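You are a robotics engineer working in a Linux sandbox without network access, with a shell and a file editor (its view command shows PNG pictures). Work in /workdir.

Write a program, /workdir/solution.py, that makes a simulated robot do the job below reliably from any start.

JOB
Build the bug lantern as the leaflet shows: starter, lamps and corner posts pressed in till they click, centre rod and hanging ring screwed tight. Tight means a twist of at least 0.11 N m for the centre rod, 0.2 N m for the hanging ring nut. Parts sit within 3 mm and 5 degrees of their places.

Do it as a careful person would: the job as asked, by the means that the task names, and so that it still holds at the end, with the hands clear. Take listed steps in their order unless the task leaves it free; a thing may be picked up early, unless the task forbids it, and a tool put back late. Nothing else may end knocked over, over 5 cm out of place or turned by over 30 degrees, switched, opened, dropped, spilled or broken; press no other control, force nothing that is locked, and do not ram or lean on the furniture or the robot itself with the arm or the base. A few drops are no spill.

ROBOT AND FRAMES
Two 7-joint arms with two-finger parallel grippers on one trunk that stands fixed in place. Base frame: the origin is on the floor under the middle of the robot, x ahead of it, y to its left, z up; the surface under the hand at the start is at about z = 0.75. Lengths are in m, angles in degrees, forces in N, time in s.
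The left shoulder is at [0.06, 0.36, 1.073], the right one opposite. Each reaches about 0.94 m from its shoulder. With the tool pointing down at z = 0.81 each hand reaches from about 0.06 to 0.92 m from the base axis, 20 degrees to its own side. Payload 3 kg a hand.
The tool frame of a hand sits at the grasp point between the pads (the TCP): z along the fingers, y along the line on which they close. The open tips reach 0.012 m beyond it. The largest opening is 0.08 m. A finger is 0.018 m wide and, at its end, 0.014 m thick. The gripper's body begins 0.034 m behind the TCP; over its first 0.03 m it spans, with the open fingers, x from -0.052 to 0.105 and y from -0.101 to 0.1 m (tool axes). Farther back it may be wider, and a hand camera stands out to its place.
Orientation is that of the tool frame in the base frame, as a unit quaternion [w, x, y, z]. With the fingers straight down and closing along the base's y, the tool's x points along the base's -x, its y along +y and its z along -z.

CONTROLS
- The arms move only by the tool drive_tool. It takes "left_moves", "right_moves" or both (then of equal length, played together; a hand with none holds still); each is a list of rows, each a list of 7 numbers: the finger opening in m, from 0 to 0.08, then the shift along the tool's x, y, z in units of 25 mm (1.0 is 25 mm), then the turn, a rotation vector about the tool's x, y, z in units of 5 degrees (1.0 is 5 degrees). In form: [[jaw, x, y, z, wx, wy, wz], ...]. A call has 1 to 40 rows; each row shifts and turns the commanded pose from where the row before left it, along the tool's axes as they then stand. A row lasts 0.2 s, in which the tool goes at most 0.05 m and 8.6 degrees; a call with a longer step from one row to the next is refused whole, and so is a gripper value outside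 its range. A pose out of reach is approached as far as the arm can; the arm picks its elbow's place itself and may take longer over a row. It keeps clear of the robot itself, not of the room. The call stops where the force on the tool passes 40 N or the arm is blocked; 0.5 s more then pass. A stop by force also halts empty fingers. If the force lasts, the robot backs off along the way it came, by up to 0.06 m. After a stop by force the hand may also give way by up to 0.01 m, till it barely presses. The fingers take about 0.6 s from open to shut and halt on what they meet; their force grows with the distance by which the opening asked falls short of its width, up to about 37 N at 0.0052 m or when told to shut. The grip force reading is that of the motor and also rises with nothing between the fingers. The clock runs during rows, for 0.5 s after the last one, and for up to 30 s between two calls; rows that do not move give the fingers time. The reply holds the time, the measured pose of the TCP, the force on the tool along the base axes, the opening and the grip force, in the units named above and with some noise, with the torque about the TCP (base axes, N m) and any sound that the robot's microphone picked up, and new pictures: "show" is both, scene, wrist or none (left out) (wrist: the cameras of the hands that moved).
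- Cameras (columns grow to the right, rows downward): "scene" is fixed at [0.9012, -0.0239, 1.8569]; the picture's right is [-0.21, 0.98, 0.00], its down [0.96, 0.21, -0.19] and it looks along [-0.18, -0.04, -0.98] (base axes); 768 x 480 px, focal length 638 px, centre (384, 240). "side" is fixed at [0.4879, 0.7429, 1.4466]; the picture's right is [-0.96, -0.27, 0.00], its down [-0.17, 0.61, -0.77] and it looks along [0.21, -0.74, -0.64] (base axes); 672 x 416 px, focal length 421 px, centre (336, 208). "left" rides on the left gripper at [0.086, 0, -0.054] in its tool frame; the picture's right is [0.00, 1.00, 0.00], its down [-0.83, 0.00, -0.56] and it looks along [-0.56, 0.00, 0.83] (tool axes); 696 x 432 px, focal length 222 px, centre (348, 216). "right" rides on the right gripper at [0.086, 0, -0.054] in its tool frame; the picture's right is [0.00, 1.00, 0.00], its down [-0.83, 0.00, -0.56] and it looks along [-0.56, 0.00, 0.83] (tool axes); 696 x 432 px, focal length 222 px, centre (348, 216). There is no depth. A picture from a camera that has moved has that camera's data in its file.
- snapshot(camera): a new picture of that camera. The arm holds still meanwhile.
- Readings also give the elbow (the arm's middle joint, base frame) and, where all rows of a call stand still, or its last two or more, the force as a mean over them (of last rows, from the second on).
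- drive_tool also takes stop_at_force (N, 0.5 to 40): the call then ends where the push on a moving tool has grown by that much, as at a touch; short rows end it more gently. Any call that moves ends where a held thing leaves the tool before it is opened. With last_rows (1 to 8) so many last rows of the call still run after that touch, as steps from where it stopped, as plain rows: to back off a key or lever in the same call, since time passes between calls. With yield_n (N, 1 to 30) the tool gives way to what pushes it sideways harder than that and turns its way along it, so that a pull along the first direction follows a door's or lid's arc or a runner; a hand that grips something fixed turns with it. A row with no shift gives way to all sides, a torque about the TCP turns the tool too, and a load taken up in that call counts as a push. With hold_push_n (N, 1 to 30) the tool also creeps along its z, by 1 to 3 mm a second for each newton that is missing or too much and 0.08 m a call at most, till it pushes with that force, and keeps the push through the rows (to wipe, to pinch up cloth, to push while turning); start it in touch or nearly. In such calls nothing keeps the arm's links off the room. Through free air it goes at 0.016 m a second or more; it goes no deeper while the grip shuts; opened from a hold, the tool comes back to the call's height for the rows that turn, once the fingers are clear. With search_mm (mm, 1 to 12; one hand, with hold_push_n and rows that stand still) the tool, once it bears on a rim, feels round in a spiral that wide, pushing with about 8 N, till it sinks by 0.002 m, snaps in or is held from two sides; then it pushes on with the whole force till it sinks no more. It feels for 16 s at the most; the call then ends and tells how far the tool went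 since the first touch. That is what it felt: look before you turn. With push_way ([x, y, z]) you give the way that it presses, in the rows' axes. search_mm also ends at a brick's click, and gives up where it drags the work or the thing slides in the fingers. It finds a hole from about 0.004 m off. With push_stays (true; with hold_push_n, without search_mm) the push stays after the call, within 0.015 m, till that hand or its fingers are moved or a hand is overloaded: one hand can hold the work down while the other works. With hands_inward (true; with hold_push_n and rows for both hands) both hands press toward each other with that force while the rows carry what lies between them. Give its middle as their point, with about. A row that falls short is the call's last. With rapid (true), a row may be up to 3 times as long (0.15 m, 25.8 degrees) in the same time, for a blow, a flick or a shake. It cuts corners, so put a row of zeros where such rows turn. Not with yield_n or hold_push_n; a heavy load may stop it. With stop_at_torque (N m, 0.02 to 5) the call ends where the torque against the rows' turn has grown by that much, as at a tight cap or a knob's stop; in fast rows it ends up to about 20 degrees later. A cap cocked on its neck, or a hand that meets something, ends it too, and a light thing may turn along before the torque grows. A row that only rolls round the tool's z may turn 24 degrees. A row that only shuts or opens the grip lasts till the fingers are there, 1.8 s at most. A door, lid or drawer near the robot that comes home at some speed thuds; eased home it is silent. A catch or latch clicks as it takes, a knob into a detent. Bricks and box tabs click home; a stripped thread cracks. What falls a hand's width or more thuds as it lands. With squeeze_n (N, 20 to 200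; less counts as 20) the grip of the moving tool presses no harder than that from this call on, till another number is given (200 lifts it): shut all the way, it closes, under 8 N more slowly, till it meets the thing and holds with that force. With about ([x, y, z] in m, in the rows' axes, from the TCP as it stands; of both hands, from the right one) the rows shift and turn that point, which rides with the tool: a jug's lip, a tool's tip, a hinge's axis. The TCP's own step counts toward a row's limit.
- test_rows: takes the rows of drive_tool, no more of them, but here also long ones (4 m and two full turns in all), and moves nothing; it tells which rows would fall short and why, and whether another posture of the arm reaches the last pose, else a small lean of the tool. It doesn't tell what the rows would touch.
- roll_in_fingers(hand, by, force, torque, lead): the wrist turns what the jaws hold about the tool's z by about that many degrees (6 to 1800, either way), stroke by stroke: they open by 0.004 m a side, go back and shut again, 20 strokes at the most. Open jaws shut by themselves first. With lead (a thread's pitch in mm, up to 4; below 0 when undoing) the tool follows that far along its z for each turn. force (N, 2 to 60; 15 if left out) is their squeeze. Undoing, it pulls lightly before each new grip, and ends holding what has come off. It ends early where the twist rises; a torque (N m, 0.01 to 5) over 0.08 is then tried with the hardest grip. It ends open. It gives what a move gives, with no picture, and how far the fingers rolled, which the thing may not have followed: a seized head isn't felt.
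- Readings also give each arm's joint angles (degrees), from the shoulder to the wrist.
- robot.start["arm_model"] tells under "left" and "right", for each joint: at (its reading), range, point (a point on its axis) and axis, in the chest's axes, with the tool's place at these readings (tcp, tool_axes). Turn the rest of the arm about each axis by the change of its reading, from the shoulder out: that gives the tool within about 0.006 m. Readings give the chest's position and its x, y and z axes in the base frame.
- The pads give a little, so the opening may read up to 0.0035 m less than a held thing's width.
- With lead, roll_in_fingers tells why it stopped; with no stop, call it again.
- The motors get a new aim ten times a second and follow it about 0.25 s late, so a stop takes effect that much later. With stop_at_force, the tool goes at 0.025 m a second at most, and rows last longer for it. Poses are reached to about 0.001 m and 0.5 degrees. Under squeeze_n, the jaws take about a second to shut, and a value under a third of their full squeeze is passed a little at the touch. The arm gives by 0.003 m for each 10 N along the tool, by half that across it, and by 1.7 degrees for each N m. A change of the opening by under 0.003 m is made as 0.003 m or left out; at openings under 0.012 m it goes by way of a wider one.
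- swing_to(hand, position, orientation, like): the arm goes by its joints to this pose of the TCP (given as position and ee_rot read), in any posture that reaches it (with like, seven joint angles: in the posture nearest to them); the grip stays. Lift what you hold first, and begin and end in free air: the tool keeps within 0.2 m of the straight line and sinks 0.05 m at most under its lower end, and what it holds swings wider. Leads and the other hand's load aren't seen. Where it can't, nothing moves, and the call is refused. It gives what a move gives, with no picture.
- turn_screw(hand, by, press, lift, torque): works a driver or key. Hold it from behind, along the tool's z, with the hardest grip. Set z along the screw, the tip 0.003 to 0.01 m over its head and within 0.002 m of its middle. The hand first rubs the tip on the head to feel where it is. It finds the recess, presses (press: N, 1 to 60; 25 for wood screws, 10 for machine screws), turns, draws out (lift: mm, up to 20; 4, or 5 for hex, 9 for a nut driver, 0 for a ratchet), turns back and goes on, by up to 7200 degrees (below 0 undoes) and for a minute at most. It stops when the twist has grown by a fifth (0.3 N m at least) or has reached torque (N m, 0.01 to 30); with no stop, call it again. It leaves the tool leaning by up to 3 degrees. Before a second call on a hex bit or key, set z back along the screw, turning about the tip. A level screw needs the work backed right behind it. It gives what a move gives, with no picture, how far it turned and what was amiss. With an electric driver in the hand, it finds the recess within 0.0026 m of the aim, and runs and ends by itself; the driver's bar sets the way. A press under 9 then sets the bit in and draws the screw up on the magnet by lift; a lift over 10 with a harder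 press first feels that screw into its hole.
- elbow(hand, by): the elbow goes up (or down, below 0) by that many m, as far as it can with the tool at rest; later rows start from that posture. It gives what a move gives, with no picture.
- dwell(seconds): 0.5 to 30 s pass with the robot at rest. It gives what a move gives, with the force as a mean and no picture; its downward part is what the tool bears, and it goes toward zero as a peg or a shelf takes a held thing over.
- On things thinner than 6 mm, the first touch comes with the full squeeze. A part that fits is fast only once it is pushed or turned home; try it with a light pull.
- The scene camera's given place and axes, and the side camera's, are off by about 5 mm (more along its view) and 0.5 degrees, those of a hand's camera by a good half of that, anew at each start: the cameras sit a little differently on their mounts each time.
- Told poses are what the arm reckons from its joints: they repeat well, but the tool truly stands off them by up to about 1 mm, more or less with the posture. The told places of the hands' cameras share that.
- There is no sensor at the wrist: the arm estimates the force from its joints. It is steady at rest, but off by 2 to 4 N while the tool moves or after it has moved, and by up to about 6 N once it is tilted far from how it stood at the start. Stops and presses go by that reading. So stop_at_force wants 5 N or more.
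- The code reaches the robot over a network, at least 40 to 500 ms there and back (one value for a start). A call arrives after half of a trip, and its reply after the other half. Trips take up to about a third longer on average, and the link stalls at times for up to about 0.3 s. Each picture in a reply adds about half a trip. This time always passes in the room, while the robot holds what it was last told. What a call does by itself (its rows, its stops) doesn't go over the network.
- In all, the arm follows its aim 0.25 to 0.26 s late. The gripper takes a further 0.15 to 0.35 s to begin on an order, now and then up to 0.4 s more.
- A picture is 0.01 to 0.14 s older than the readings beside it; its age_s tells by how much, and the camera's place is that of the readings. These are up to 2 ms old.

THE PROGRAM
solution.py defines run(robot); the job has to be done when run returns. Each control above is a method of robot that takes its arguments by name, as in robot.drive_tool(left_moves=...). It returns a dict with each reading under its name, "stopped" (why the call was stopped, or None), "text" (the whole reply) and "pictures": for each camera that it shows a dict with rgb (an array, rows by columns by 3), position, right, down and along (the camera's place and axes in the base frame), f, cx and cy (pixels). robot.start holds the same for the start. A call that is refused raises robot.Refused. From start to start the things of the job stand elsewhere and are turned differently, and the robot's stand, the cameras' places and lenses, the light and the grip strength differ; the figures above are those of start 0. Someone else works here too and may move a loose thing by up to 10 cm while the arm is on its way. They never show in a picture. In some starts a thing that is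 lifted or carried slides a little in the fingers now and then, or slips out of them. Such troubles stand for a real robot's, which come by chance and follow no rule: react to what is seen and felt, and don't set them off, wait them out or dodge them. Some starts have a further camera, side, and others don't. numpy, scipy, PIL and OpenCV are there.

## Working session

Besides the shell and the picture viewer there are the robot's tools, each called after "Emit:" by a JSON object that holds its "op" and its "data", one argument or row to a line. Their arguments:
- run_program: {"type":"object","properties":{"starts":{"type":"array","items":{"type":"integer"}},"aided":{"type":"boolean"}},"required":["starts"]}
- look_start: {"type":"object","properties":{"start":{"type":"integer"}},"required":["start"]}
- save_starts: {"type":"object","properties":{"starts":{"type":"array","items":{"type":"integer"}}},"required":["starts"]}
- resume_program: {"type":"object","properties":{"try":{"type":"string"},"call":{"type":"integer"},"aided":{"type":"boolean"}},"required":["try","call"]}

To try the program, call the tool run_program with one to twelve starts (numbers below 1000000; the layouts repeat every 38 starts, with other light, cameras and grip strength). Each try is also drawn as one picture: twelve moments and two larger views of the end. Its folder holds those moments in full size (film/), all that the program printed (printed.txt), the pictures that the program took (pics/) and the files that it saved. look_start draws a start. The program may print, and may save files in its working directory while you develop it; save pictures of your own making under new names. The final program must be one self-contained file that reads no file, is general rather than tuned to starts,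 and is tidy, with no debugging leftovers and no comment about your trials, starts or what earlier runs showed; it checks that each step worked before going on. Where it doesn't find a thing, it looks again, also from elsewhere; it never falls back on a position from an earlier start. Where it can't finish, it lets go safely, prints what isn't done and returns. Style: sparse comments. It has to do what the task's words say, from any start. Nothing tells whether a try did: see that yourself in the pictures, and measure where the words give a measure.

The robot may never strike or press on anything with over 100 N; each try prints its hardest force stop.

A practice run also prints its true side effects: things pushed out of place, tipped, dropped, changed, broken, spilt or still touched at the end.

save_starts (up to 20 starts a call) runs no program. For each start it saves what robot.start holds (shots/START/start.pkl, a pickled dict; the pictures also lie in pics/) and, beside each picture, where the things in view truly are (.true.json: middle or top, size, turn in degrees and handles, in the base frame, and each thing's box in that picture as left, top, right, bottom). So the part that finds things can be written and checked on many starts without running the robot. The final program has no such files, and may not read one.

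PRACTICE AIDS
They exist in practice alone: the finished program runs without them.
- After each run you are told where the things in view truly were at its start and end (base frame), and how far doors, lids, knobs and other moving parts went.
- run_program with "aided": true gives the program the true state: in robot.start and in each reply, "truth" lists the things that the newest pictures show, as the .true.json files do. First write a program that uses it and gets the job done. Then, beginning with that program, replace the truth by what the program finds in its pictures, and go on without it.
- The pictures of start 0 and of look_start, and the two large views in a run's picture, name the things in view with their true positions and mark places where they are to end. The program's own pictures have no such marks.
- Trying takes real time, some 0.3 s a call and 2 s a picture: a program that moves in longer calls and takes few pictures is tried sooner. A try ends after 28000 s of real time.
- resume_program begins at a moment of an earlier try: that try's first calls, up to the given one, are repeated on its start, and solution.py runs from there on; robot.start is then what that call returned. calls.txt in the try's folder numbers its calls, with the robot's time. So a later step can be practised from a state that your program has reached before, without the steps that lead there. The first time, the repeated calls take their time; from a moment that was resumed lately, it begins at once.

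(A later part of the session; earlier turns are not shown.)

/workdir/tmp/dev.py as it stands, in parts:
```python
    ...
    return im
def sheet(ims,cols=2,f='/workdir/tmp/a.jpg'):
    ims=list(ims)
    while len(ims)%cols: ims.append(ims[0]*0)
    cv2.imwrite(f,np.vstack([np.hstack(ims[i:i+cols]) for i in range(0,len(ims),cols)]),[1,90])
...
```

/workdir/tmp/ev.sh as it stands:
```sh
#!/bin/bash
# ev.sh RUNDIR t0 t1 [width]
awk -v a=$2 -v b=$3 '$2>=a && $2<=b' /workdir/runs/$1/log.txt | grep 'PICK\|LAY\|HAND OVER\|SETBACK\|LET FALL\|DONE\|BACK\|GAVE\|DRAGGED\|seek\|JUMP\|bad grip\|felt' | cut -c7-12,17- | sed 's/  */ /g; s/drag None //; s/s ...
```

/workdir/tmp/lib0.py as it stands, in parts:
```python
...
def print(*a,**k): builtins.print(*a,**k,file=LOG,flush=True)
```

Emit:
{"op": "run_program", "data": {
  "starts": [1000,1001,1002,1003,1004,1005,1006,1007,1008,1009,1010,1011]
}}

```text
start 1000: the program ran to its end; ended at 1401 s after 661 calls; force stops 0; side effects: none; picture: runs/015_start1000/film.png
truly, at the start (base frame, m): bug lantern base middle [0.721, 0.101, 0.773], turned -91.0 degrees; guard panel middle [0.668, 0.508, 0.806], turned 0.0 degrees; guard panel middle [0.668, 0.458, 0.806], turned 0.0 degrees; guard panel middle [0.668, 0.408, 0.806], turned 0.0 degrees; guard panel middle [0.668, 0.358, 0.806], turned 0.0 degrees; wire grid middle [0.668, 0.304, 0.804], turned 0.0 degrees; wire grid middle [0.668, 0.254, 0.804], turned 0.0 degrees; lantern roof middle [0.685, -0.112, 0.772], turned 0.0 degrees; corner post middle [0.795, 0.26, 0.814], turned 0.0 degrees; corner post middle [0.795, 0.34, 0.814], turned 0.0 degrees; corner post middle [0.795, 0.42, 0.814], turned 0.0 degrees; corner post middle [0.795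, 0.5, 0.814], turned 0.0 degrees; violet lamp middle [0.9, -0.156, 0.758], turned 156.0 degrees; violet lamp middle [0.886, -0.295, 0.758], turned -111.0 degrees; lamp starter middle [0.62, -0.305, 0.771], turned 0.0 degrees; centre rod middle [0.805, -0.225, 0.834], turned 0.0 degrees
truly, at the end (base frame, m): bug lantern base middle [0.657, 0.094, 0.773], turned -93.0 degrees; guard panel middle [0.661, 0.161, 0.846], turned -3.0 degrees; guard panel middle [0.654, 0.028, 0.846], turned -3.0 degrees; guard panel middle [0.592, 0.097, 0.846], turned -93.0 degrees; guard panel middle [0.723, 0.09, 0.846], turned -93.0 degrees; wire grid middle [0.686, 0.093, 0.83], turned 87.0 degrees; wire grid middle [0.628, 0.095, 0.83], turned -93.0 degrees; lantern roof middle [0.658, 0.093, 0.912], turned -3.0 degrees; corner post middle [0.72, 0.025, 0.84], turned -3.0 degrees; corner post middle [0.595, 0.163, 0.84], turned -3.0 degrees; corner post middle [0.588, 0.032, 0.84], turned -3.0 degrees; corner post middle [0.727, 0.157, 0.84], turned -93.0 degrees; violet lamp middle [0.659, 0.128, 0.833], turned -92.0 degrees; violet lamp middle [0.656, 0.06, 0.833], turned -93.0 degrees; lamp starter middle [0.61, 0.097, 0.797], turned 53.0 degrees; centre rod middle [0.657, 0.094, 0.86], turned 57.0 degrees

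start 1001: the program ran to its end; ended at 1513 s after 662 calls; force stops 0; side effects: none; picture: runs/015_start1001/film.png
truly, at the start (base frame, m): bug lantern base middle [0.756, -0.013, 0.773], turned -93.0 degrees; guard panel middle [0.718, 0.408, 0.806], turned 0.0 degrees; guard panel middle [0.718, 0.358, 0.806], turned 0.0 degrees; guard panel middle [0.718, 0.308, 0.806], turned 0.0 degrees; guard panel middle [0.718, 0.258, 0.806], turned 0.0 degrees; wire grid middle [0.718, 0.204, 0.804], turned 0.0 degrees; wire grid middle [0.718, 0.154, 0.804], turned 0.0 degrees; lantern roof middle [0.731, -0.217, 0.772], turned 1.0 degrees; corner post middle [0.845, 0.16, 0.814], turned 0.0 degrees; corner post middle [0.845, 0.24, 0.814], turned 0.0 degrees; corner post middle [0.845, 0.32, 0.814], turned 0.0 degrees; corner post middle [0.845, 0.4, 0.814], turned 0.0 degrees; violet lamp middle [0.9, -0.455, 0.758], turned -105.0 degrees; violet lamp middle [0.913, -0.297, 0.758], turned -103.0 degrees; lamp starter middle [0.669, -0.411, 0.771], turned 1.0 degrees; centre rod middle [0.853, -0.328, 0.834], turned 1.0 degrees
truly, at the end (base frame, m): bug lantern base middle [0.705, -0.008, 0.773], turned -92.0 degrees; guard panel middle [0.64, -0.006, 0.846], turned -92.0 degrees; guard panel middle [0.709, 0.059, 0.846], turned -2.0 degrees; guard panel middle [0.703, -0.074, 0.846], turned -2.0 degrees; guard panel middle [0.772, -0.01, 0.846], turned 88.0 degrees; wire grid middle [0.674, -0.007, 0.83], turned -92.0 degrees; wire grid middle [0.732, -0.009, 0.83], turned -92.0 degrees; lantern roof middle [0.704, -0.008, 0.912], turned -2.0 degrees; corner post middle [0.769, -0.076, 0.84], turned -2.0 degrees; corner post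 middle [0.637, -0.072, 0.84], turned -2.0 degrees; corner post middle [0.642, 0.06, 0.84], turned -2.0 degrees; corner post middle [0.774, 0.056, 0.84], turned -2.0 degrees; violet lamp middle [0.707, 0.026, 0.833], turned 88.0 degrees; violet lamp middle [0.704, -0.042, 0.833], turned -93.0 degrees; lamp starter middle [0.657, -0.006, 0.797], turned 70.0 degrees; centre rod middle [0.705, -0.008, 0.86], turned 58.0 degrees

start 1002: the program ran to its end; ended at 1202 s after 614 calls; force stops 0; side effects: none; picture: runs/015_start1002/film.png
truly, at the start (base frame, m): bug lantern base middle [0.71, 0.099, 0.773], turned -172.0 degrees; guard panel middle [0.668, 0.508, 0.806], turned 0.0 degrees; guard panel middle [0.668, 0.458, 0.806], turned 0.0 degrees; guard panel middle [0.668, 0.408, 0.806], turned 0.0 degrees; guard panel middle [0.668, 0.358, 0.806], turned 0.0 degrees; wire grid middle [0.668, 0.304, 0.804], turned 0.0 degrees; wire grid middle [0.668, 0.254, 0.804], turned 0.0 degrees; lantern roof middle [0.685, -0.112, 0.772], turned 0.0 degrees; corner post middle [0.795, 0.26, 0.814], turned 0.0 degrees; corner post middle [0.795, 0.34, 0.814], turned 0.0 degrees; corner post middle [0.795, 0.42, 0.814], turned 0.0 degrees; corner post middle [0.795, 0.5, 0.814], turned 0.0 degrees; violet lamp middle [0.904, -0.235, 0.758], turned -103.0 degrees; violet lamp middle [0.866, -0.345, 0.758], turned -144.0 degrees; lamp starter middle [0.62, -0.305, 0.771], turned 0.0 degrees; centre rod middle [0.805, -0.225, 0.834], turned 0.0 degrees
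truly, at the end (base frame, m): bug lantern base middle [0.661, 0.097, 0.773], turned 177.0 degrees; guard panel middle [0.664, 0.163, 0.846], turned -3.0 degrees; guard panel middle [0.595, 0.1, 0.846], turned -93.0 degrees; guard panel middle [0.727, 0.093, 0.846], turned -93.0 degrees; guard panel middle [0.658, 0.031, 0.846], turned -3.0 degrees; wire grid middle [0.66, 0.068, 0.83], turned -3.0 degrees; wire grid middle [0.662, 0.123, 0.83], turned 177.0 degrees; lantern roof middle [0.662, 0.096, 0.912], turned -3.0 degrees; corner post middle [0.73, 0.16, 0.84], turned -2.0 degrees; corner post middle [0.724, 0.028, 0.84], turned -3.0 degrees; corner post middle [0.598, 0.166, 0.84], turned -3.0 degrees; corner post middle [0.592, 0.034, 0.84], turned -93.0 degrees; violet lamp middle [0.627, 0.098, 0.833], turned 178.0 degrees; violet lamp middle [0.695, 0.095, 0.833], turned 177.0 degrees; lamp starter middle [0.663, 0.145, 0.797], turned 24.0 degrees; centre rod middle [0.661, 0.097, 0.86], turned 57.0 degrees

start 1003: the program ran to its end; ended at 1402 s after 644 calls; force stops 0; side effects: none; picture: runs/015_start1003/film.png
truly, at the start (base frame, m): bug lantern base middle [0.711, 0.098, 0.773], turned -89.0 degrees; guard panel middle [0.668, 0.508, 0.806], turned 0.0 degrees; guard panel middle [0.668, 0.458, 0.806], turned 0.0 degrees; guard panel middle [0.668, 0.408, 0.806], turned 0.0 degrees; guard panel middle [0.668, 0.358, 0.806], turned 0.0 degrees; wire grid middle [0.668, 0.304, 0.804], turned 0.0 degrees; wire grid middle [0.668, 0.254, 0.804], turned 0.0 degrees; lantern roof middle [0.677, -0.101, 0.772], turned 0.0 degrees; corner post middle [0.795, 0.26, 0.814], turned 0.0 degrees; corner post middle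 [0.795, 0.34, 0.814], turned 0.0 degrees; corner post middle [0.795, 0.42, 0.814], turned 0.0 degrees; corner post middle [0.795, 0.5, 0.814], turned 0.0 degrees; violet lamp middle [0.905, -0.283, 0.758], turned -116.0 degrees; violet lamp middle [0.746, -0.365, 0.758], turned -179.0 degrees; lamp starter middle [0.612, -0.294, 0.771], turned 0.0 degrees; centre rod middle [0.797, -0.214, 0.834], turned 0.0 degrees
truly, at the end (base frame, m): bug lantern base middle [0.65, 0.105, 0.773], turned -92.0 degrees; guard panel middle [0.584, 0.107, 0.846], turned -91.0 degrees; guard panel middle [0.653, 0.171, 0.846], turned -2.0 degrees; guard panel middle [0.65, 0.039, 0.846], turned -1.0 degrees; guard panel middle [0.716, 0.104, 0.846], turned -92.0 degrees; wire grid middle [0.622, 0.105, 0.83], turned 89.0 degrees; wire grid middle [0.68, 0.104, 0.83], turned 88.0 degrees; lantern roof middle [0.651, 0.106, 0.912], turned -1.0 degrees; corner post middle [0.718, 0.169, 0.84], turned -2.0 degrees; corner post middle [0.586, 0.172, 0.84], turned -2.0 degrees; corner post middle [0.583, 0.04, 0.84], turned -1.0 degrees; corner post middle [0.715, 0.037, 0.84], turned -92.0 degrees; violet lamp middle [0.651, 0.139, 0.833], turned 88.0 degrees; violet lamp middle [0.65, 0.071, 0.833], turned -92.0 degrees; lamp starter middle [0.602, 0.106, 0.797], turned 75.0 degrees; centre rod middle [0.65, 0.105, 0.86], turned 59.0 degrees

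start 1004: the program ran to its end; ended at 1525 s after 705 calls; force stops 1, the hardest at 40 N; side effects: none; picture: runs/015_start1004/film.png
truly, at the start (base frame, m): bug lantern base middle [0.732, 0.098, 0.773], turned -89.0 degrees; guard panel middle [0.668, 0.508, 0.806], turned 0.0 degrees; guard panel middle [0.668, 0.458, 0.806], turned 0.0 degrees; guard panel middle [0.668, 0.408, 0.806], turned 0.0 degrees; guard panel middle [0.668, 0.358, 0.806], turned 0.0 degrees; wire grid middle [0.668, 0.304, 0.804], turned 0.0 degrees; wire grid middle [0.668, 0.254, 0.804], turned 0.0 degrees; lantern roof middle [0.685, -0.112, 0.772], turned 0.0 degrees; corner post middle [0.795, 0.26, 0.814], turned 0.0 degrees; corner post middle [0.795, 0.34, 0.814], turned 0.0 degrees; corner post middle [0.795, 0.42, 0.814], turned 0.0 degrees; corner post middle [0.795, 0.5, 0.814], turned 0.0 degrees; violet lamp middle [0.74, -0.29, 0.806], turned 0.0 degrees; violet lamp middle [0.9, -0.206, 0.758], turned -115.0 degrees; lamp starter middle [0.62, -0.305, 0.771], turned 0.0 degrees; centre rod middle [0.805, -0.225, 0.834], turned 0.0 degrees
truly, at the end (base frame, m): bug lantern base middle [0.659, 0.099, 0.773], turned -93.0 degrees; guard panel middle [0.725, 0.097, 0.846], turned -93.0 degrees; guard panel middle [0.593, 0.102, 0.846], turned -93.0 degrees; guard panel middle [0.663, 0.165, 0.846], turned -2.0 degrees; guard panel middle [0.656, 0.034, 0.846], turned -3.0 degrees; wire grid middle [0.63, 0.1, 0.83], turned 87.0 degrees; wire grid middle [0.687, 0.098, 0.83], turned 87.0 degrees; lantern roof middle [0.659, 0.098, 0.912], turned -3.0 degrees; corner post middle [0.722, 0.03, 0.84], turned -3.0 degrees; corner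 post middle [0.596, 0.168, 0.84], turned -2.0 degrees; corner post middle [0.59, 0.036, 0.84], turned -3.0 degrees; corner post middle [0.728, 0.162, 0.84], turned -3.0 degrees; violet lamp middle [0.657, 0.065, 0.833], turned 87.0 degrees; violet lamp middle [0.66, 0.133, 0.833], turned 88.0 degrees; lamp starter middle [0.611, 0.101, 0.797], turned 61.0 degrees; centre rod middle [0.659, 0.099, 0.86], turned 58.0 degrees

start 1005: the program ran to its end; ended at 1176 s after 603 calls; force stops 0; side effects: none; picture: runs/015_start1005/film.png
truly, at the start (base frame, m): bug lantern base middle [0.763, 0.093, 0.773], turned -94.0 degrees; guard panel middle [0.668, 0.508, 0.806], turned 0.0 degrees; guard panel middle [0.668, 0.458, 0.806], turned 0.0 degrees; guard panel middle [0.668, 0.408, 0.806], turned 0.0 degrees; guard panel middle [0.668, 0.358, 0.806], turned 0.0 degrees; wire grid middle [0.668, 0.304, 0.804], turned 0.0 degrees; wire grid middle [0.668, 0.254, 0.804], turned 0.0 degrees; lantern roof middle [0.685, -0.112, 0.772], turned 0.0 degrees; corner post middle [0.795, 0.26, 0.814], turned 0.0 degrees; corner post middle [0.795, 0.34, 0.814], turned 0.0 degrees; corner post middle [0.795, 0.42, 0.814], turned 0.0 degrees; corner post middle [0.795, 0.5, 0.814], turned 0.0 degrees; violet lamp middle [0.909, -0.237, 0.758], turned 108.0 degrees; violet lamp middle [0.87, -0.384, 0.758], turned 162.0 degrees; lamp starter middle [0.62, -0.305, 0.771], turned 0.0 degrees; centre rod middle [0.805, -0.225, 0.834], turned 0.0 degrees
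truly, at the end (base frame, m): bug lantern base middle [0.656, 0.099, 0.773], turned -92.0 degrees; guard panel middle [0.659, 0.164, 0.846], turned -2.0 degrees; guard panel middle [0.654, 0.032, 0.846], turned -2.0 degrees; guard panel middle [0.591, 0.1, 0.846], turned -92.0 degrees; guard panel middle [0.722, 0.095, 0.846], turned 88.0 degrees; wire grid middle [0.685, 0.098, 0.83], turned -92.0 degrees; wire grid middle [0.627, 0.1, 0.83], turned -92.0 degrees; lantern roof middle [0.656, 0.098, 0.912], turned -2.0 degrees; corner post middle [0.593, 0.167, 0.84], turned -2.0 degrees; corner post middle [0.72, 0.03, 0.84], turned -93.0 degrees; corner post middle [0.588, 0.035, 0.84], turned -2.0 degrees; corner post middle [0.725, 0.162, 0.84], turned -3.0 degrees; violet lamp middle [0.655, 0.065, 0.833], turned -92.0 degrees; violet lamp middle [0.658, 0.133, 0.833], turned 87.0 degrees; lamp starter middle [0.608, 0.1, 0.797], turned 67.0 degrees; centre rod middle [0.656, 0.099, 0.86], turned 59.0 degrees

start 1006: the program ran to its end; ended at 1233 s after 648 calls; force stops 0; side effects: none; picture: runs/015_start1006/film.png
truly, at the start (base frame, m): bug lantern base middle [0.736, 0.055, 0.773], turned -95.0 degrees; guard panel middle [0.668, 0.458, 0.806], turned 0.0 degrees; guard panel middle [0.668, 0.408, 0.806], turned 0.0 degrees; guard panel middle [0.668, 0.358, 0.806], turned 0.0 degrees; guard panel middle [0.668, 0.308, 0.806], turned 0.0 degrees; wire grid middle [0.668, 0.254, 0.804], turned 0.0 degrees; wire grid middle [0.668, 0.204, 0.804], turned 0.0 degrees; lantern roof middle [0.677, -0.158, 0.772], turned 2.0 degrees; corner post middle [0.795, 0.21, 0.814], turned 0.0 degrees; corner post middle [0.795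, 0.29, 0.814], turned 0.0 degrees; corner post middle [0.795, 0.37, 0.814], turned 0.0 degrees; corner post middle [0.795, 0.45, 0.814], turned 0.0 degrees; violet lamp middle [0.902, -0.355, 0.758], turned -166.0 degrees; violet lamp middle [0.904, -0.227, 0.758], turned -86.0 degrees; lamp starter middle [0.618, -0.353, 0.771], turned 2.0 degrees; centre rod middle [0.8, -0.267, 0.834], turned 2.0 degrees
truly, at the end (base frame, m): bug lantern base middle [0.654, 0.049, 0.773], turned -93.0 degrees; guard panel middle [0.657, 0.115, 0.846], turned -3.0 degrees; guard panel middle [0.651, -0.017, 0.846], turned -3.0 degrees; guard panel middle [0.588, 0.054, 0.846], turned -93.0 degrees; guard panel middle [0.72, 0.046, 0.846], turned 87.0 degrees; wire grid middle [0.625, 0.051, 0.83], turned -93.0 degrees; wire grid middle [0.683, 0.048, 0.83], turned 87.0 degrees; lantern roof middle [0.654, 0.049, 0.912], turned -2.0 degrees; corner post middle [0.716, -0.02, 0.84], turned -3.0 degrees; corner post middle [0.592, 0.119, 0.84], turned -3.0 degrees; corner post middle [0.584, -0.013, 0.84], turned -93.0 degrees; corner post middle [0.723, 0.111, 0.84], turned -3.0 degrees; violet lamp middle [0.656, 0.083, 0.833], turned 87.0 degrees; violet lamp middle [0.652, 0.015, 0.833], turned -94.0 degrees; lamp starter middle [0.606, 0.052, 0.797], turned 80.0 degrees; centre rod middle [0.654, 0.049, 0.86], turned 57.0 degrees

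start 1007: the program ran to its end; ended at 1444 s after 664 calls; force stops 0; side effects: none; picture: runs/015_start1007/film.png
truly, at the start (base frame, m): bug lantern base middle [0.728, -0.011, 0.773], turned -90.0 degrees; guard panel middle [0.668, 0.408, 0.806], turned 0.0 degrees; guard panel middle [0.668, 0.358, 0.806], turned 0.0 degrees; guard panel middle [0.668, 0.308, 0.806], turned 0.0 degrees; guard panel middle [0.668, 0.258, 0.806], turned 0.0 degrees; wire grid middle [0.668, 0.204, 0.804], turned 0.0 degrees; wire grid middle [0.668, 0.154, 0.804], turned 0.0 degrees; lantern roof middle [0.673, -0.221, 0.772], turned 1.0 degrees; corner post middle [0.795, 0.16, 0.814], turned 0.0 degrees; corner post middle [0.795, 0.24, 0.814], turned 0.0 degrees; corner post middle [0.795, 0.32, 0.814], turned 0.0 degrees; corner post middle [0.795, 0.4, 0.814], turned 0.0 degrees; violet lamp middle [0.732, -0.398, 0.806], turned 1.0 degrees; violet lamp middle [0.882, -0.251, 0.758], turned 72.0 degrees; lamp starter middle [0.613, -0.416, 0.771], turned 1.0 degrees; centre rod middle [0.796, -0.331, 0.834], turned 1.0 degrees
truly, at the end (base frame, m): bug lantern base middle [0.653, -0.006, 0.773], turned -92.0 degrees; guard panel middle [0.587, -0.003, 0.846], turned -92.0 degrees; guard panel middle [0.656, 0.061, 0.846], turned -2.0 degrees; guard panel middle [0.72, -0.008, 0.846], turned -92.0 degrees; guard panel middle [0.652, -0.071, 0.846], turned 178.0 degrees; wire grid middle [0.622, -0.005, 0.83], turned -92.0 degrees; wire grid middle [0.682, -0.007, 0.83], turned 88.0 degrees; lantern roof middle [0.654, -0.006, 0.912], turned -3.0 degrees; corner post middle [0.717, -0.075, 0.84], turned -3.0 degrees; corner post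 middle [0.59, 0.062, 0.84], turned -2.0 degrees; corner post middle [0.585, -0.069, 0.84], turned -3.0 degrees; corner post middle [0.722, 0.057, 0.84], turned -93.0 degrees; violet lamp middle [0.655, 0.028, 0.833], turned 88.0 degrees; violet lamp middle [0.652, -0.04, 0.833], turned 88.0 degrees; lamp starter middle [0.605, -0.004, 0.797], turned 83.0 degrees; centre rod middle [0.653, -0.006, 0.86], turned 58.0 degrees

start 1008: the program ran to its end; ended at 1567 s after 658 calls; force stops 0; side effects: none; picture: runs/015_start1008/film.png
truly, at the start (base frame, m): bug lantern base middle [0.74, 0.107, 0.773], turned -94.0 degrees; guard panel middle [0.681, 0.507, 0.806], turned 2.0 degrees; guard panel middle [0.682, 0.457, 0.806], turned 2.0 degrees; guard panel middle [0.684, 0.407, 0.806], turned 2.0 degrees; guard panel middle [0.685, 0.357, 0.806], turned 2.0 degrees; wire grid middle [0.687, 0.303, 0.804], turned 2.0 degrees; wire grid middle [0.689, 0.253, 0.804], turned 2.0 degrees; lantern roof middle [0.673, -0.125, 0.772], turned 3.0 degrees; corner post middle [0.815, 0.263, 0.814], turned 2.0 degrees; corner post middle [0.813, 0.343, 0.814], turned 2.0 degrees; corner post middle [0.81, 0.423, 0.814], turned 2.0 degrees; corner post middle [0.808, 0.503, 0.814], turned 2.0 degrees; violet lamp middle [0.904, -0.326, 0.758], turned 42.0 degrees; violet lamp middle [0.903, -0.154, 0.758], turned -150.0 degrees; lamp starter middle [0.617, -0.321, 0.771], turned 3.0 degrees; centre rod middle [0.798, -0.233, 0.834], turned 3.0 degrees
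truly, at the end (base frame, m): bug lantern base middle [0.659, 0.094, 0.773], turned -93.0 degrees; guard panel middle [0.593, 0.097, 0.846], turned -93.0 degrees; guard panel middle [0.663, 0.16, 0.846], turned -2.0 degrees; guard panel middle [0.655, 0.028, 0.846], turned -3.0 degrees; guard panel middle [0.725, 0.091, 0.846], turned 87.0 degrees; wire grid middle [0.63, 0.095, 0.83], turned -93.0 degrees; wire grid middle [0.69, 0.092, 0.83], turned 87.0 degrees; lantern roof middle [0.66, 0.094, 0.912], turned -3.0 degrees; corner post middle [0.596, 0.163, 0.84], turned -3.0 degrees; corner post middle [0.722, 0.025, 0.84], turned -3.0 degrees; corner post middle [0.59, 0.031, 0.84], turned -93.0 degrees; corner post middle [0.728, 0.157, 0.84], turned -3.0 degrees; violet lamp middle [0.657, 0.06, 0.833], turned -92.0 degrees; violet lamp middle [0.661, 0.128, 0.833], turned 87.0 degrees; lamp starter middle [0.611, 0.096, 0.797], turned 73.0 degrees; centre rod middle [0.659, 0.094, 0.86], turned 58.0 degrees

start 1009: the program ran to its end; ended at 1284 s after 644 calls; force stops 0; side effects: none; picture: runs/015_start1009/film.png
truly, at the start (base frame, m): bug lantern base middle [0.754, 0.047, 0.773], turned 97.0 degrees; guard panel middle [0.684, 0.458, 0.806], turned -1.0 degrees; guard panel middle [0.683, 0.408, 0.806], turned -1.0 degrees; guard panel middle [0.682, 0.358, 0.806], turned -1.0 degrees; guard panel middle [0.681, 0.308, 0.806], turned -1.0 degrees; wire grid middle [0.68, 0.254, 0.804], turned -1.0 degrees; wire grid middle [0.679, 0.204, 0.804], turned -1.0 degrees; lantern roof middle [0.685, -0.162, 0.772], turned 0.0 degrees; corner post middle [0.806, 0.207, 0.814], turned -1.0 degrees; corner post middle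 [0.808, 0.287, 0.814], turned -1.0 degrees; corner post middle [0.809, 0.367, 0.814], turned -1.0 degrees; corner post middle [0.811, 0.447, 0.814], turned -1.0 degrees; violet lamp middle [0.908, -0.396, 0.758], turned -106.0 degrees; violet lamp middle [0.874, -0.182, 0.758], turned 92.0 degrees; lamp starter middle [0.62, -0.355, 0.771], turned 0.0 degrees; centre rod middle [0.805, -0.275, 0.834], turned 0.0 degrees
truly, at the end (base frame, m): bug lantern base middle [0.661, 0.054, 0.773], turned 85.0 degrees; guard panel middle [0.596, 0.059, 0.846], turned -95.0 degrees; guard panel middle [0.668, 0.12, 0.846], turned -5.0 degrees; guard panel middle [0.657, -0.012, 0.846], turned -5.0 degrees; guard panel middle [0.728, 0.049, 0.846], turned 85.0 degrees; wire grid middle [0.69, 0.052, 0.83], turned 85.0 degrees; wire grid middle [0.635, 0.056, 0.83], turned -95.0 degrees; lantern roof middle [0.662, 0.054, 0.912], turned -5.0 degrees; corner post middle [0.733, 0.115, 0.84], turned -4.0 degrees; corner post middle [0.722, -0.017, 0.84], turned -5.0 degrees; corner post middle [0.601, 0.126, 0.84], turned -4.0 degrees; corner post middle [0.59, -0.006, 0.84], turned -94.0 degrees; violet lamp middle [0.664, 0.088, 0.833], turned 85.0 degrees; violet lamp middle [0.659, 0.021, 0.833], turned -95.0 degrees; lamp starter middle [0.709, 0.051, 0.797], turned -109.0 degrees; centre rod middle [0.662, 0.055, 0.86], turned 56.0 degrees

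start 1010: the program ran to its end; ended at 1395 s after 689 calls; force stops 0; side effects: none; picture: runs/015_start1010/film.png
truly, at the start (base frame, m): bug lantern base middle [0.727, -0.01, 0.773], turned 85.0 degrees; guard panel middle [0.718, 0.408, 0.806], turned 0.0 degrees; guard panel middle [0.718, 0.358, 0.806], turned 0.0 degrees; guard panel middle [0.718, 0.308, 0.806], turned 0.0 degrees; guard panel middle [0.718, 0.258, 0.806], turned 0.0 degrees; wire grid middle [0.718, 0.204, 0.804], turned 0.0 degrees; wire grid middle [0.718, 0.154, 0.804], turned 0.0 degrees; lantern roof middle [0.729, -0.218, 0.772], turned 0.0 degrees; corner post middle [0.845, 0.16, 0.814], turned 0.0 degrees; corner post middle [0.845, 0.24, 0.814], turned 0.0 degrees; corner post middle [0.845, 0.32, 0.814], turned 0.0 degrees; corner post middle [0.845, 0.4, 0.814], turned 0.0 degrees; violet lamp middle [0.815, -0.388, 0.806], turned 101.0 degrees; violet lamp middle [0.926, -0.458, 0.758], turned 29.0 degrees; lamp starter middle [0.666, -0.411, 0.771], turned 0.0 degrees; centre rod middle [0.85, -0.33, 0.834], turned 0.0 degrees
truly, at the end (base frame, m): bug lantern base middle [0.706, -0.01, 0.773], turned 86.0 degrees; guard panel middle [0.711, 0.056, 0.846], turned -4.0 degrees; guard panel middle [0.7, -0.077, 0.846], turned -4.0 degrees; guard panel middle [0.641, -0.005, 0.846], turned -95.0 degrees; guard panel middle [0.771, -0.016, 0.846], turned -94.0 degrees; wire grid middle [0.734, -0.013, 0.83], turned -94.0 degrees; wire grid middle [0.679, -0.008, 0.83], turned -94.0 degrees; lantern roof middle [0.705, -0.01, 0.912], turned -4.0 degrees; corner post middle [0.766, -0.081, 0.84], turned -5.0 degrees; corner post middle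 [0.635, -0.071, 0.84], turned -5.0 degrees; corner post middle [0.777, 0.051, 0.84], turned -95.0 degrees; corner post middle [0.645, 0.061, 0.84], turned -5.0 degrees; violet lamp middle [0.708, 0.024, 0.833], turned -94.0 degrees; violet lamp middle [0.703, -0.044, 0.833], turned 86.0 degrees; lamp starter middle [0.754, -0.014, 0.797], turned -90.0 degrees; centre rod middle [0.706, -0.01, 0.86], turned 56.0 degrees

start 1011: the program ran to its end; ended at 1111 s after 408 calls; force stops 0; side effects: none; picture: runs/015_start1011/film.png
truly, at the start (base frame, m): bug lantern base middle [0.734, -0.048, 0.773], turned -86.0 degrees; guard panel middle [0.668, 0.358, 0.806], turned 0.0 degrees; guard panel middle [0.668, 0.308, 0.806], turned 0.0 degrees; guard panel middle [0.668, 0.258, 0.806], turned 0.0 degrees; guard panel middle [0.668, 0.208, 0.806], turned 0.0 degrees; wire grid middle [0.668, 0.154, 0.804], turned 0.0 degrees; wire grid middle [0.668, 0.104, 0.804], turned 0.0 degrees; lantern roof middle [0.685, -0.262, 0.772], turned 0.0 degrees; corner post middle [0.795, 0.11, 0.814], turned 0.0 degrees; corner post middle [0.795, 0.19, 0.814], turned 0.0 degrees; corner post middle [0.795, 0.27, 0.814], turned 0.0 degrees; corner post middle [0.795, 0.35, 0.814], turned 0.0 degrees; violet lamp middle [0.915, -0.297, 0.758], turned 81.0 degrees; violet lamp middle [0.901, -0.409, 0.758], turned -159.0 degrees; lamp starter middle [0.62, -0.455, 0.771], turned 0.0 degrees; centre rod middle [0.805, -0.375, 0.834], turned 0.0 degrees
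truly, at the end (base frame, m): bug lantern base middle [0.659, -0.052, 0.773], turned -92.0 degrees; guard panel middle [0.668, 0.358, 0.806], turned 0.0 degrees; guard panel middle [0.668, 0.308, 0.806], turned 0.0 degrees; guard panel middle [0.668, 0.258, 0.806], turned 0.0 degrees; guard panel middle [0.668, 0.208, 0.806], turned 0.0 degrees; wire grid middle [0.632, -0.05, 0.83], turned 88.0 degrees; wire grid middle [0.662, 0.058, 0.784], turned 1.0 degrees; lantern roof middle [0.687, -0.258, 0.772], turned 0.0 degrees; corner post middle [0.795, 0.11, 0.814], turned 0.0 degrees; corner post middle [0.795, 0.19, 0.814], turned 0.0 degrees; corner post middle [0.795, 0.27, 0.814], turned 0.0 degrees; corner post middle [0.795, 0.35, 0.814], turned 0.0 degrees; violet lamp middle [0.658, -0.086, 0.833], turned -91.0 degrees; violet lamp middle [0.66, -0.018, 0.833], turned 89.0 degrees; lamp starter middle [0.611, -0.05, 0.797], turned 97.0 degrees; centre rod middle [0.659, -0.052, 0.86], turned 59.0 degrees
```

```bash
cd /workdir; for d in runs/015*; do echo "== $d $(tail -1 $d/log.txt | cut -c1-150) clicks $(grep -c 'pressed 1' $d/log.txt) tugs $(grep -c ' tug ' $d/log.txt) felt $(grep -c ' felt ' $d/log.txt) lays $(grep -c LAY $d/log.txt) drags $(grep -c DRAGGED $d/log.txt)"; grep 'SETBACK\|GAVE\|bad grip\|HAND OVER' $d/log.txt | cut -c7-12,17-140; grep TWIST $d/log.txt | awk '{printf "%s:%s ", $5,$6}'; echo; done
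```

```text
== runs/015_start1000  4517  1400  270 FINISHED [] clicks 7 tugs 0 felt 1 lays 4 drags 0
  970  SETBACK: the roof had moved
 1064  SETBACK: the hanging ring lies otherwise than it seemed to
 1076  SETBACK: the hanging ring lies otherwise than it seemed to
 1087  SETBACK: the hanging ring lies otherwise than it seemed to
2160.0:0.4 2180.0:0.45 2160.0:-0.01 2180.0:0.1 2200.0:0.1 2220.0:0.13 2240.0:0.19 2260.0:0.34 2280.0:0.24 
== runs/015_start1001  4980  1513  315 FINISHED [] clicks 7 tugs 0 felt 0 lays 4 drags 2
  557  SETBACK: there is no way to take the lamp
  569  SETBACK: there is no way to take the lamp
2160.0:0.23 2180.0:0.33 2160.0:0.05 2180.0:0.28 2200.0:0.17 2220.0:0.24 2240.0:0.32 
== runs/015_start1002  3907  1202  250 FINISHED [] clicks 7 tugs 0 felt 0 lays 3 drags 0
  939  SETBACK: the hanging ring lies otherwise than it seemed to
2160.0:0.17 2180.0:0.34 2160.0:0.13 2180.0:0.21 2200.0:0.28 2220.0:0.4 
== runs/015_start1003  4490  1402  272 FINISHED [] clicks 7 tugs 0 felt 1 lays 3 drags 1
  360  SETBACK: the starter had moved
  392  SETBACK: the starter had moved
2160.0:0.26 2180.0:0.54 2160.0:0.12 2180.0:0.08 2200.0:0.27 2220.0:0.23 2240.0:0.31 
== runs/015_start1004  4770  1525  394 FINISHED [] clicks 7 tugs 0 felt 1 lays 5 drags 0
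  386  SETBACK: the right hand stopped in row 4 (right hand): the held thing left the tool; the commanded pose is now the measured
  500  bad grip 0 0.0
  522  SETBACK: the jaws missed the lamp
 1196  SETBACK: the right hand stopped in row 1 (right hand): the force on the tool passed its limit at 40 N (the readings are fro
 1254  SETBACK: the hanging ring lies otherwise than it seemed to
2160.0:0.05 2180.0:0.26 2160.0:0.1 2180.0:0.13 2200.0:0.21 2220.0:0.28 2240.0:0.44 
== runs/015_start1005  4022  1175  247 FINISHED [] clicks 7 tugs 0 felt 1 lays 3 drags 0
  907  SETBACK: the hanging ring lies otherwise than it seemed to
  926  SETBACK: the hanging ring lies otherwise than it seemed to
2160.0:0.35 2180.0:0.2 2160.0:0.13 2180.0:0.25 2200.0:0.27 2220.0:0.28 
== runs/015_start1006  4376  1233  296 FINISHED [] clicks 7 tugs 0 felt 0 lays 4 drags 0
  923  SETBACK: the hanging ring lies otherwise than it seemed to
  928  SETBACK: the hanging ring lies otherwise than it seemed to
  932  SETBACK: the hanging ring lies otherwise than it seemed to
2160.0:0.22 2180.0:0.23 2160.0:0.13 2180.0:0.21 2200.0:0.33 2220.0:0.4 
== runs/015_start1007  4870  1444  288 FINISHED [] clicks 7 tugs 0 felt 2 lays 3 drags 0
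  397  SETBACK: the right hand stopped in row 4 (right hand): the held thing left the tool; the commanded pose is now the measured
  437  SETBACK: the lamp lies otherwise than it seemed to
 1006  SETBACK: the left hand stopped in row 4 (left hand): the held thing left the tool; the commanded pose is now the measured o
2160.0:0.47 2180.0:0.26 2160.0:-0.04 2180.0:0.16 2200.0:0.33 2220.0:0.28 
== runs/015_start1008  5099  1566  327 FINISHED [] clicks 7 tugs 0 felt 0 lays 5 drags 0
 1167  SETBACK: the hanging ring lies otherwise than it seemed to
 1193  SETBACK: the hanging ring lies otherwise than it seemed to
2160.0:0.28 2180.0:0.23 2160.0:0.13 2180.0:0.11 2200.0:0.19 2220.0:0.32 2240.0:0.36 
== runs/015_start1009  4283  1284  279 FINISHED [] clicks 7 tugs 0 felt 1 lays 4 drags 1
 1017  SETBACK: the hanging ring lies otherwise than it seemed to
2160.0:0.36 2180.0:0.46 2160.0:0.12 2180.0:0.14 2200.0:0.23 2220.0:0.26 2240.0:0.32 
== runs/015_start1010  4730  1395  452 FINISHED [] clicks 7 tugs 0 felt 0 lays 3 drags 0
  926  SETBACK: the left hand stopped in row 4 (left hand): the held thing left the tool; the commanded pose is now the measured o
2160.0:0.21 2180.0:0.14 2160.0:0.08 2180.0:0.11 2200.0:0.29 2220.0:0.32 
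== runs/015_start1011  3212  1111  319 FINISHED ['wire grid', 'corner post', 'corner post', 'corner post', 'corner post', 'guard panel', 'guard panel', 'guard panel', 'guar clicks 3 tugs 0 felt 0 lays 3 drags 1
   85  SETBACK: the base had moved
  439  SETBACK: the right hand stopped in row 3 (right hand): the held thing left the tool; the commanded pose is now the measured
  848  SETBACK: the right hand stopped in row 3 (right hand): the held thing left the tool; the commanded pose is now the measured
  958  SETBACK: the wire grid lies otherwise than it seemed to
  978  bad grip 53.44584017101022 53.0
 1004  SETBACK: the jaws missed the wire grid
 1037  SETBACK: there is no way to take the wire grid
 1042  SETBACK: there is no way to take the wire grid
 1048  SETBACK: there is no way to take the wire grid
 1054  SETBACK: there is no way to take the wire grid
 1059  SETBACK: there is no way to take the wire grid
 1065  SETBACK: there is no way to take the wire grid
 1070  SETBACK: there is no way to take the wire grid
 1076  SETBACK: there is no way to take the wire grid
 1082  SETBACK: there is no way to take the wire grid
 1087  SETBACK: there is no way to take the wire grid
 1093  SETBACK: there is no way to take the wire grid
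 1099  SETBACK: there is no way to take the wire grid
 1099  GAVE UP there is no way to take the wire grid
2160.0:0.11 2180.0:0.25 
```

View /workdir/runs/015_start1011/film.png

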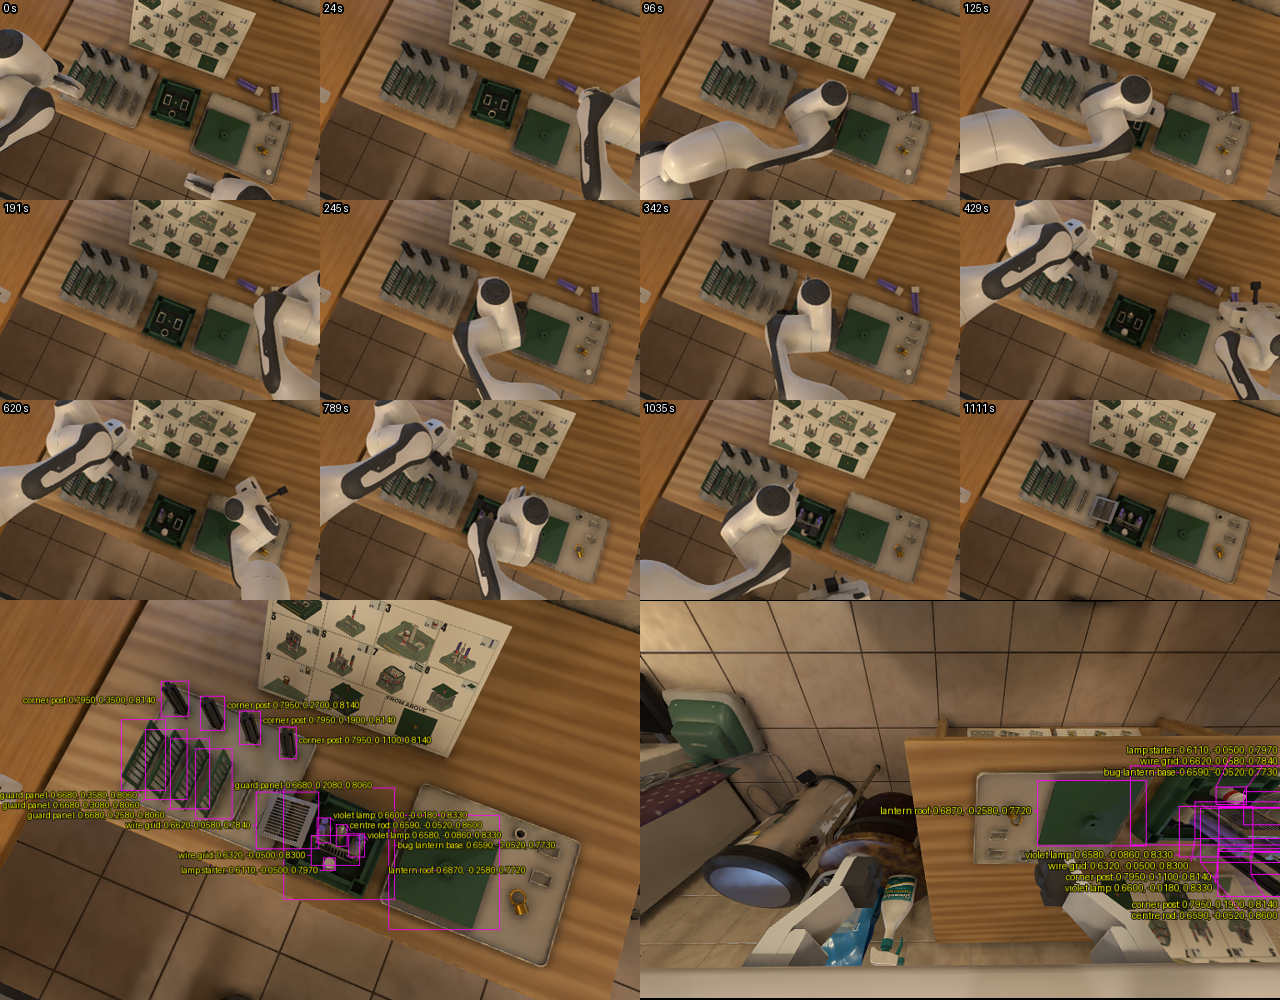

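```bash
cd /workdir; python3 - <<'E'
import cv2,glob,numpy as np
ims=[]
for d in sorted(glob.glob('runs/015*')):
    f=sorted(glob.glob(d+'/film/*'))
    if not ims: print(f)
    g=[x for x in f if 'end' not in x]
    im=cv2.imread(g[-1]); h,w=im.shape[:2]
    im=cv2.resize(im[h//5:h*9//10,w//4:w*3//4+40],(400,320)); cv2.putText(im,d[-4:],(5,20),0,0.6,(0,255,255),2); ims.append(im)
cv2.imwrite('tmp/a.jpg',np.vstack([np.hstack(ims[i:i+4]) for i in (0,4,8)]))
E
tmp/ev.sh 015_start1011 830 1045 190
```

```text
['runs/015_start1000/film/00_0s.png', 'runs/015_start1000/film/01_72s.png', 'runs/015_start1000/film/02_96s.png', 'runs/015_start1000/film/03_147s.png', 'runs/015_start1000/film/04_220s.png', 'runs/015_start1000/film/05_308s.png', 'runs/015_start1000/film/06_384s.png', 'runs/015_start1000/film/07_590s.png', 'runs/015_start1000/film/08_816s.png', 'runs/015_start1000/film/09_1076s.png', 'runs/015_start1000/film/10_1205s.png', 'runs/015_start1000/film/11_1401s.png']
 848 SETBACK: the right hand stopped in row 3 (right hand): the held thing left the tool; the commanded pose is now the measured one
 880 seek wire grid 0.86 [613.6 41.2 752.6] z[96 9 26] yaw 96.8 
 880 PICK wire grid left spot(16,96,w3) at [16 0 96] along [-50 0 -87] x [-87 0 50] cost 11.1 lean 30 [14 54 2 66 6 89 15]
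 944 DONE wire grid
 944 PICK wire grid left spot(-6.71429,0,w3) at [6.7 0 95 ] along [0 0 -100] x [100 0 0] cost 116.3 SCOOP open 35 lean 15 [23 59 2 66 4 69 -61]
 958 SETBACK: the wire grid lies otherwise than it seemed to
 962 PICK wire grid left spot(0,0,w3) at [0 0 95] along [0 0 -100] x [100 0 0] cost 115.7 SCOOP open 53 lean 16 [21 57 4 73 8 62 -68]
 978 bad grip 53.44584017101022 53.0
 1004 seek wire grid 0.70 [659.6 91.8 770.7] z[4 -97 23] yaw 0.2 
 1004 seek wire grid 0.69 [621 42.7 760.1] z[100 7 -5] yaw 94.1 
 1004 seek wire grid 0.75 [720.8 48.7 755.3] z[-100 -6 3] yaw -86.4 
 1004 SETBACK: the jaws missed the wire grid
 1037 SETBACK: there is no way to take the wire grid
 1042 SETBACK: there is no way to take the wire grid
```

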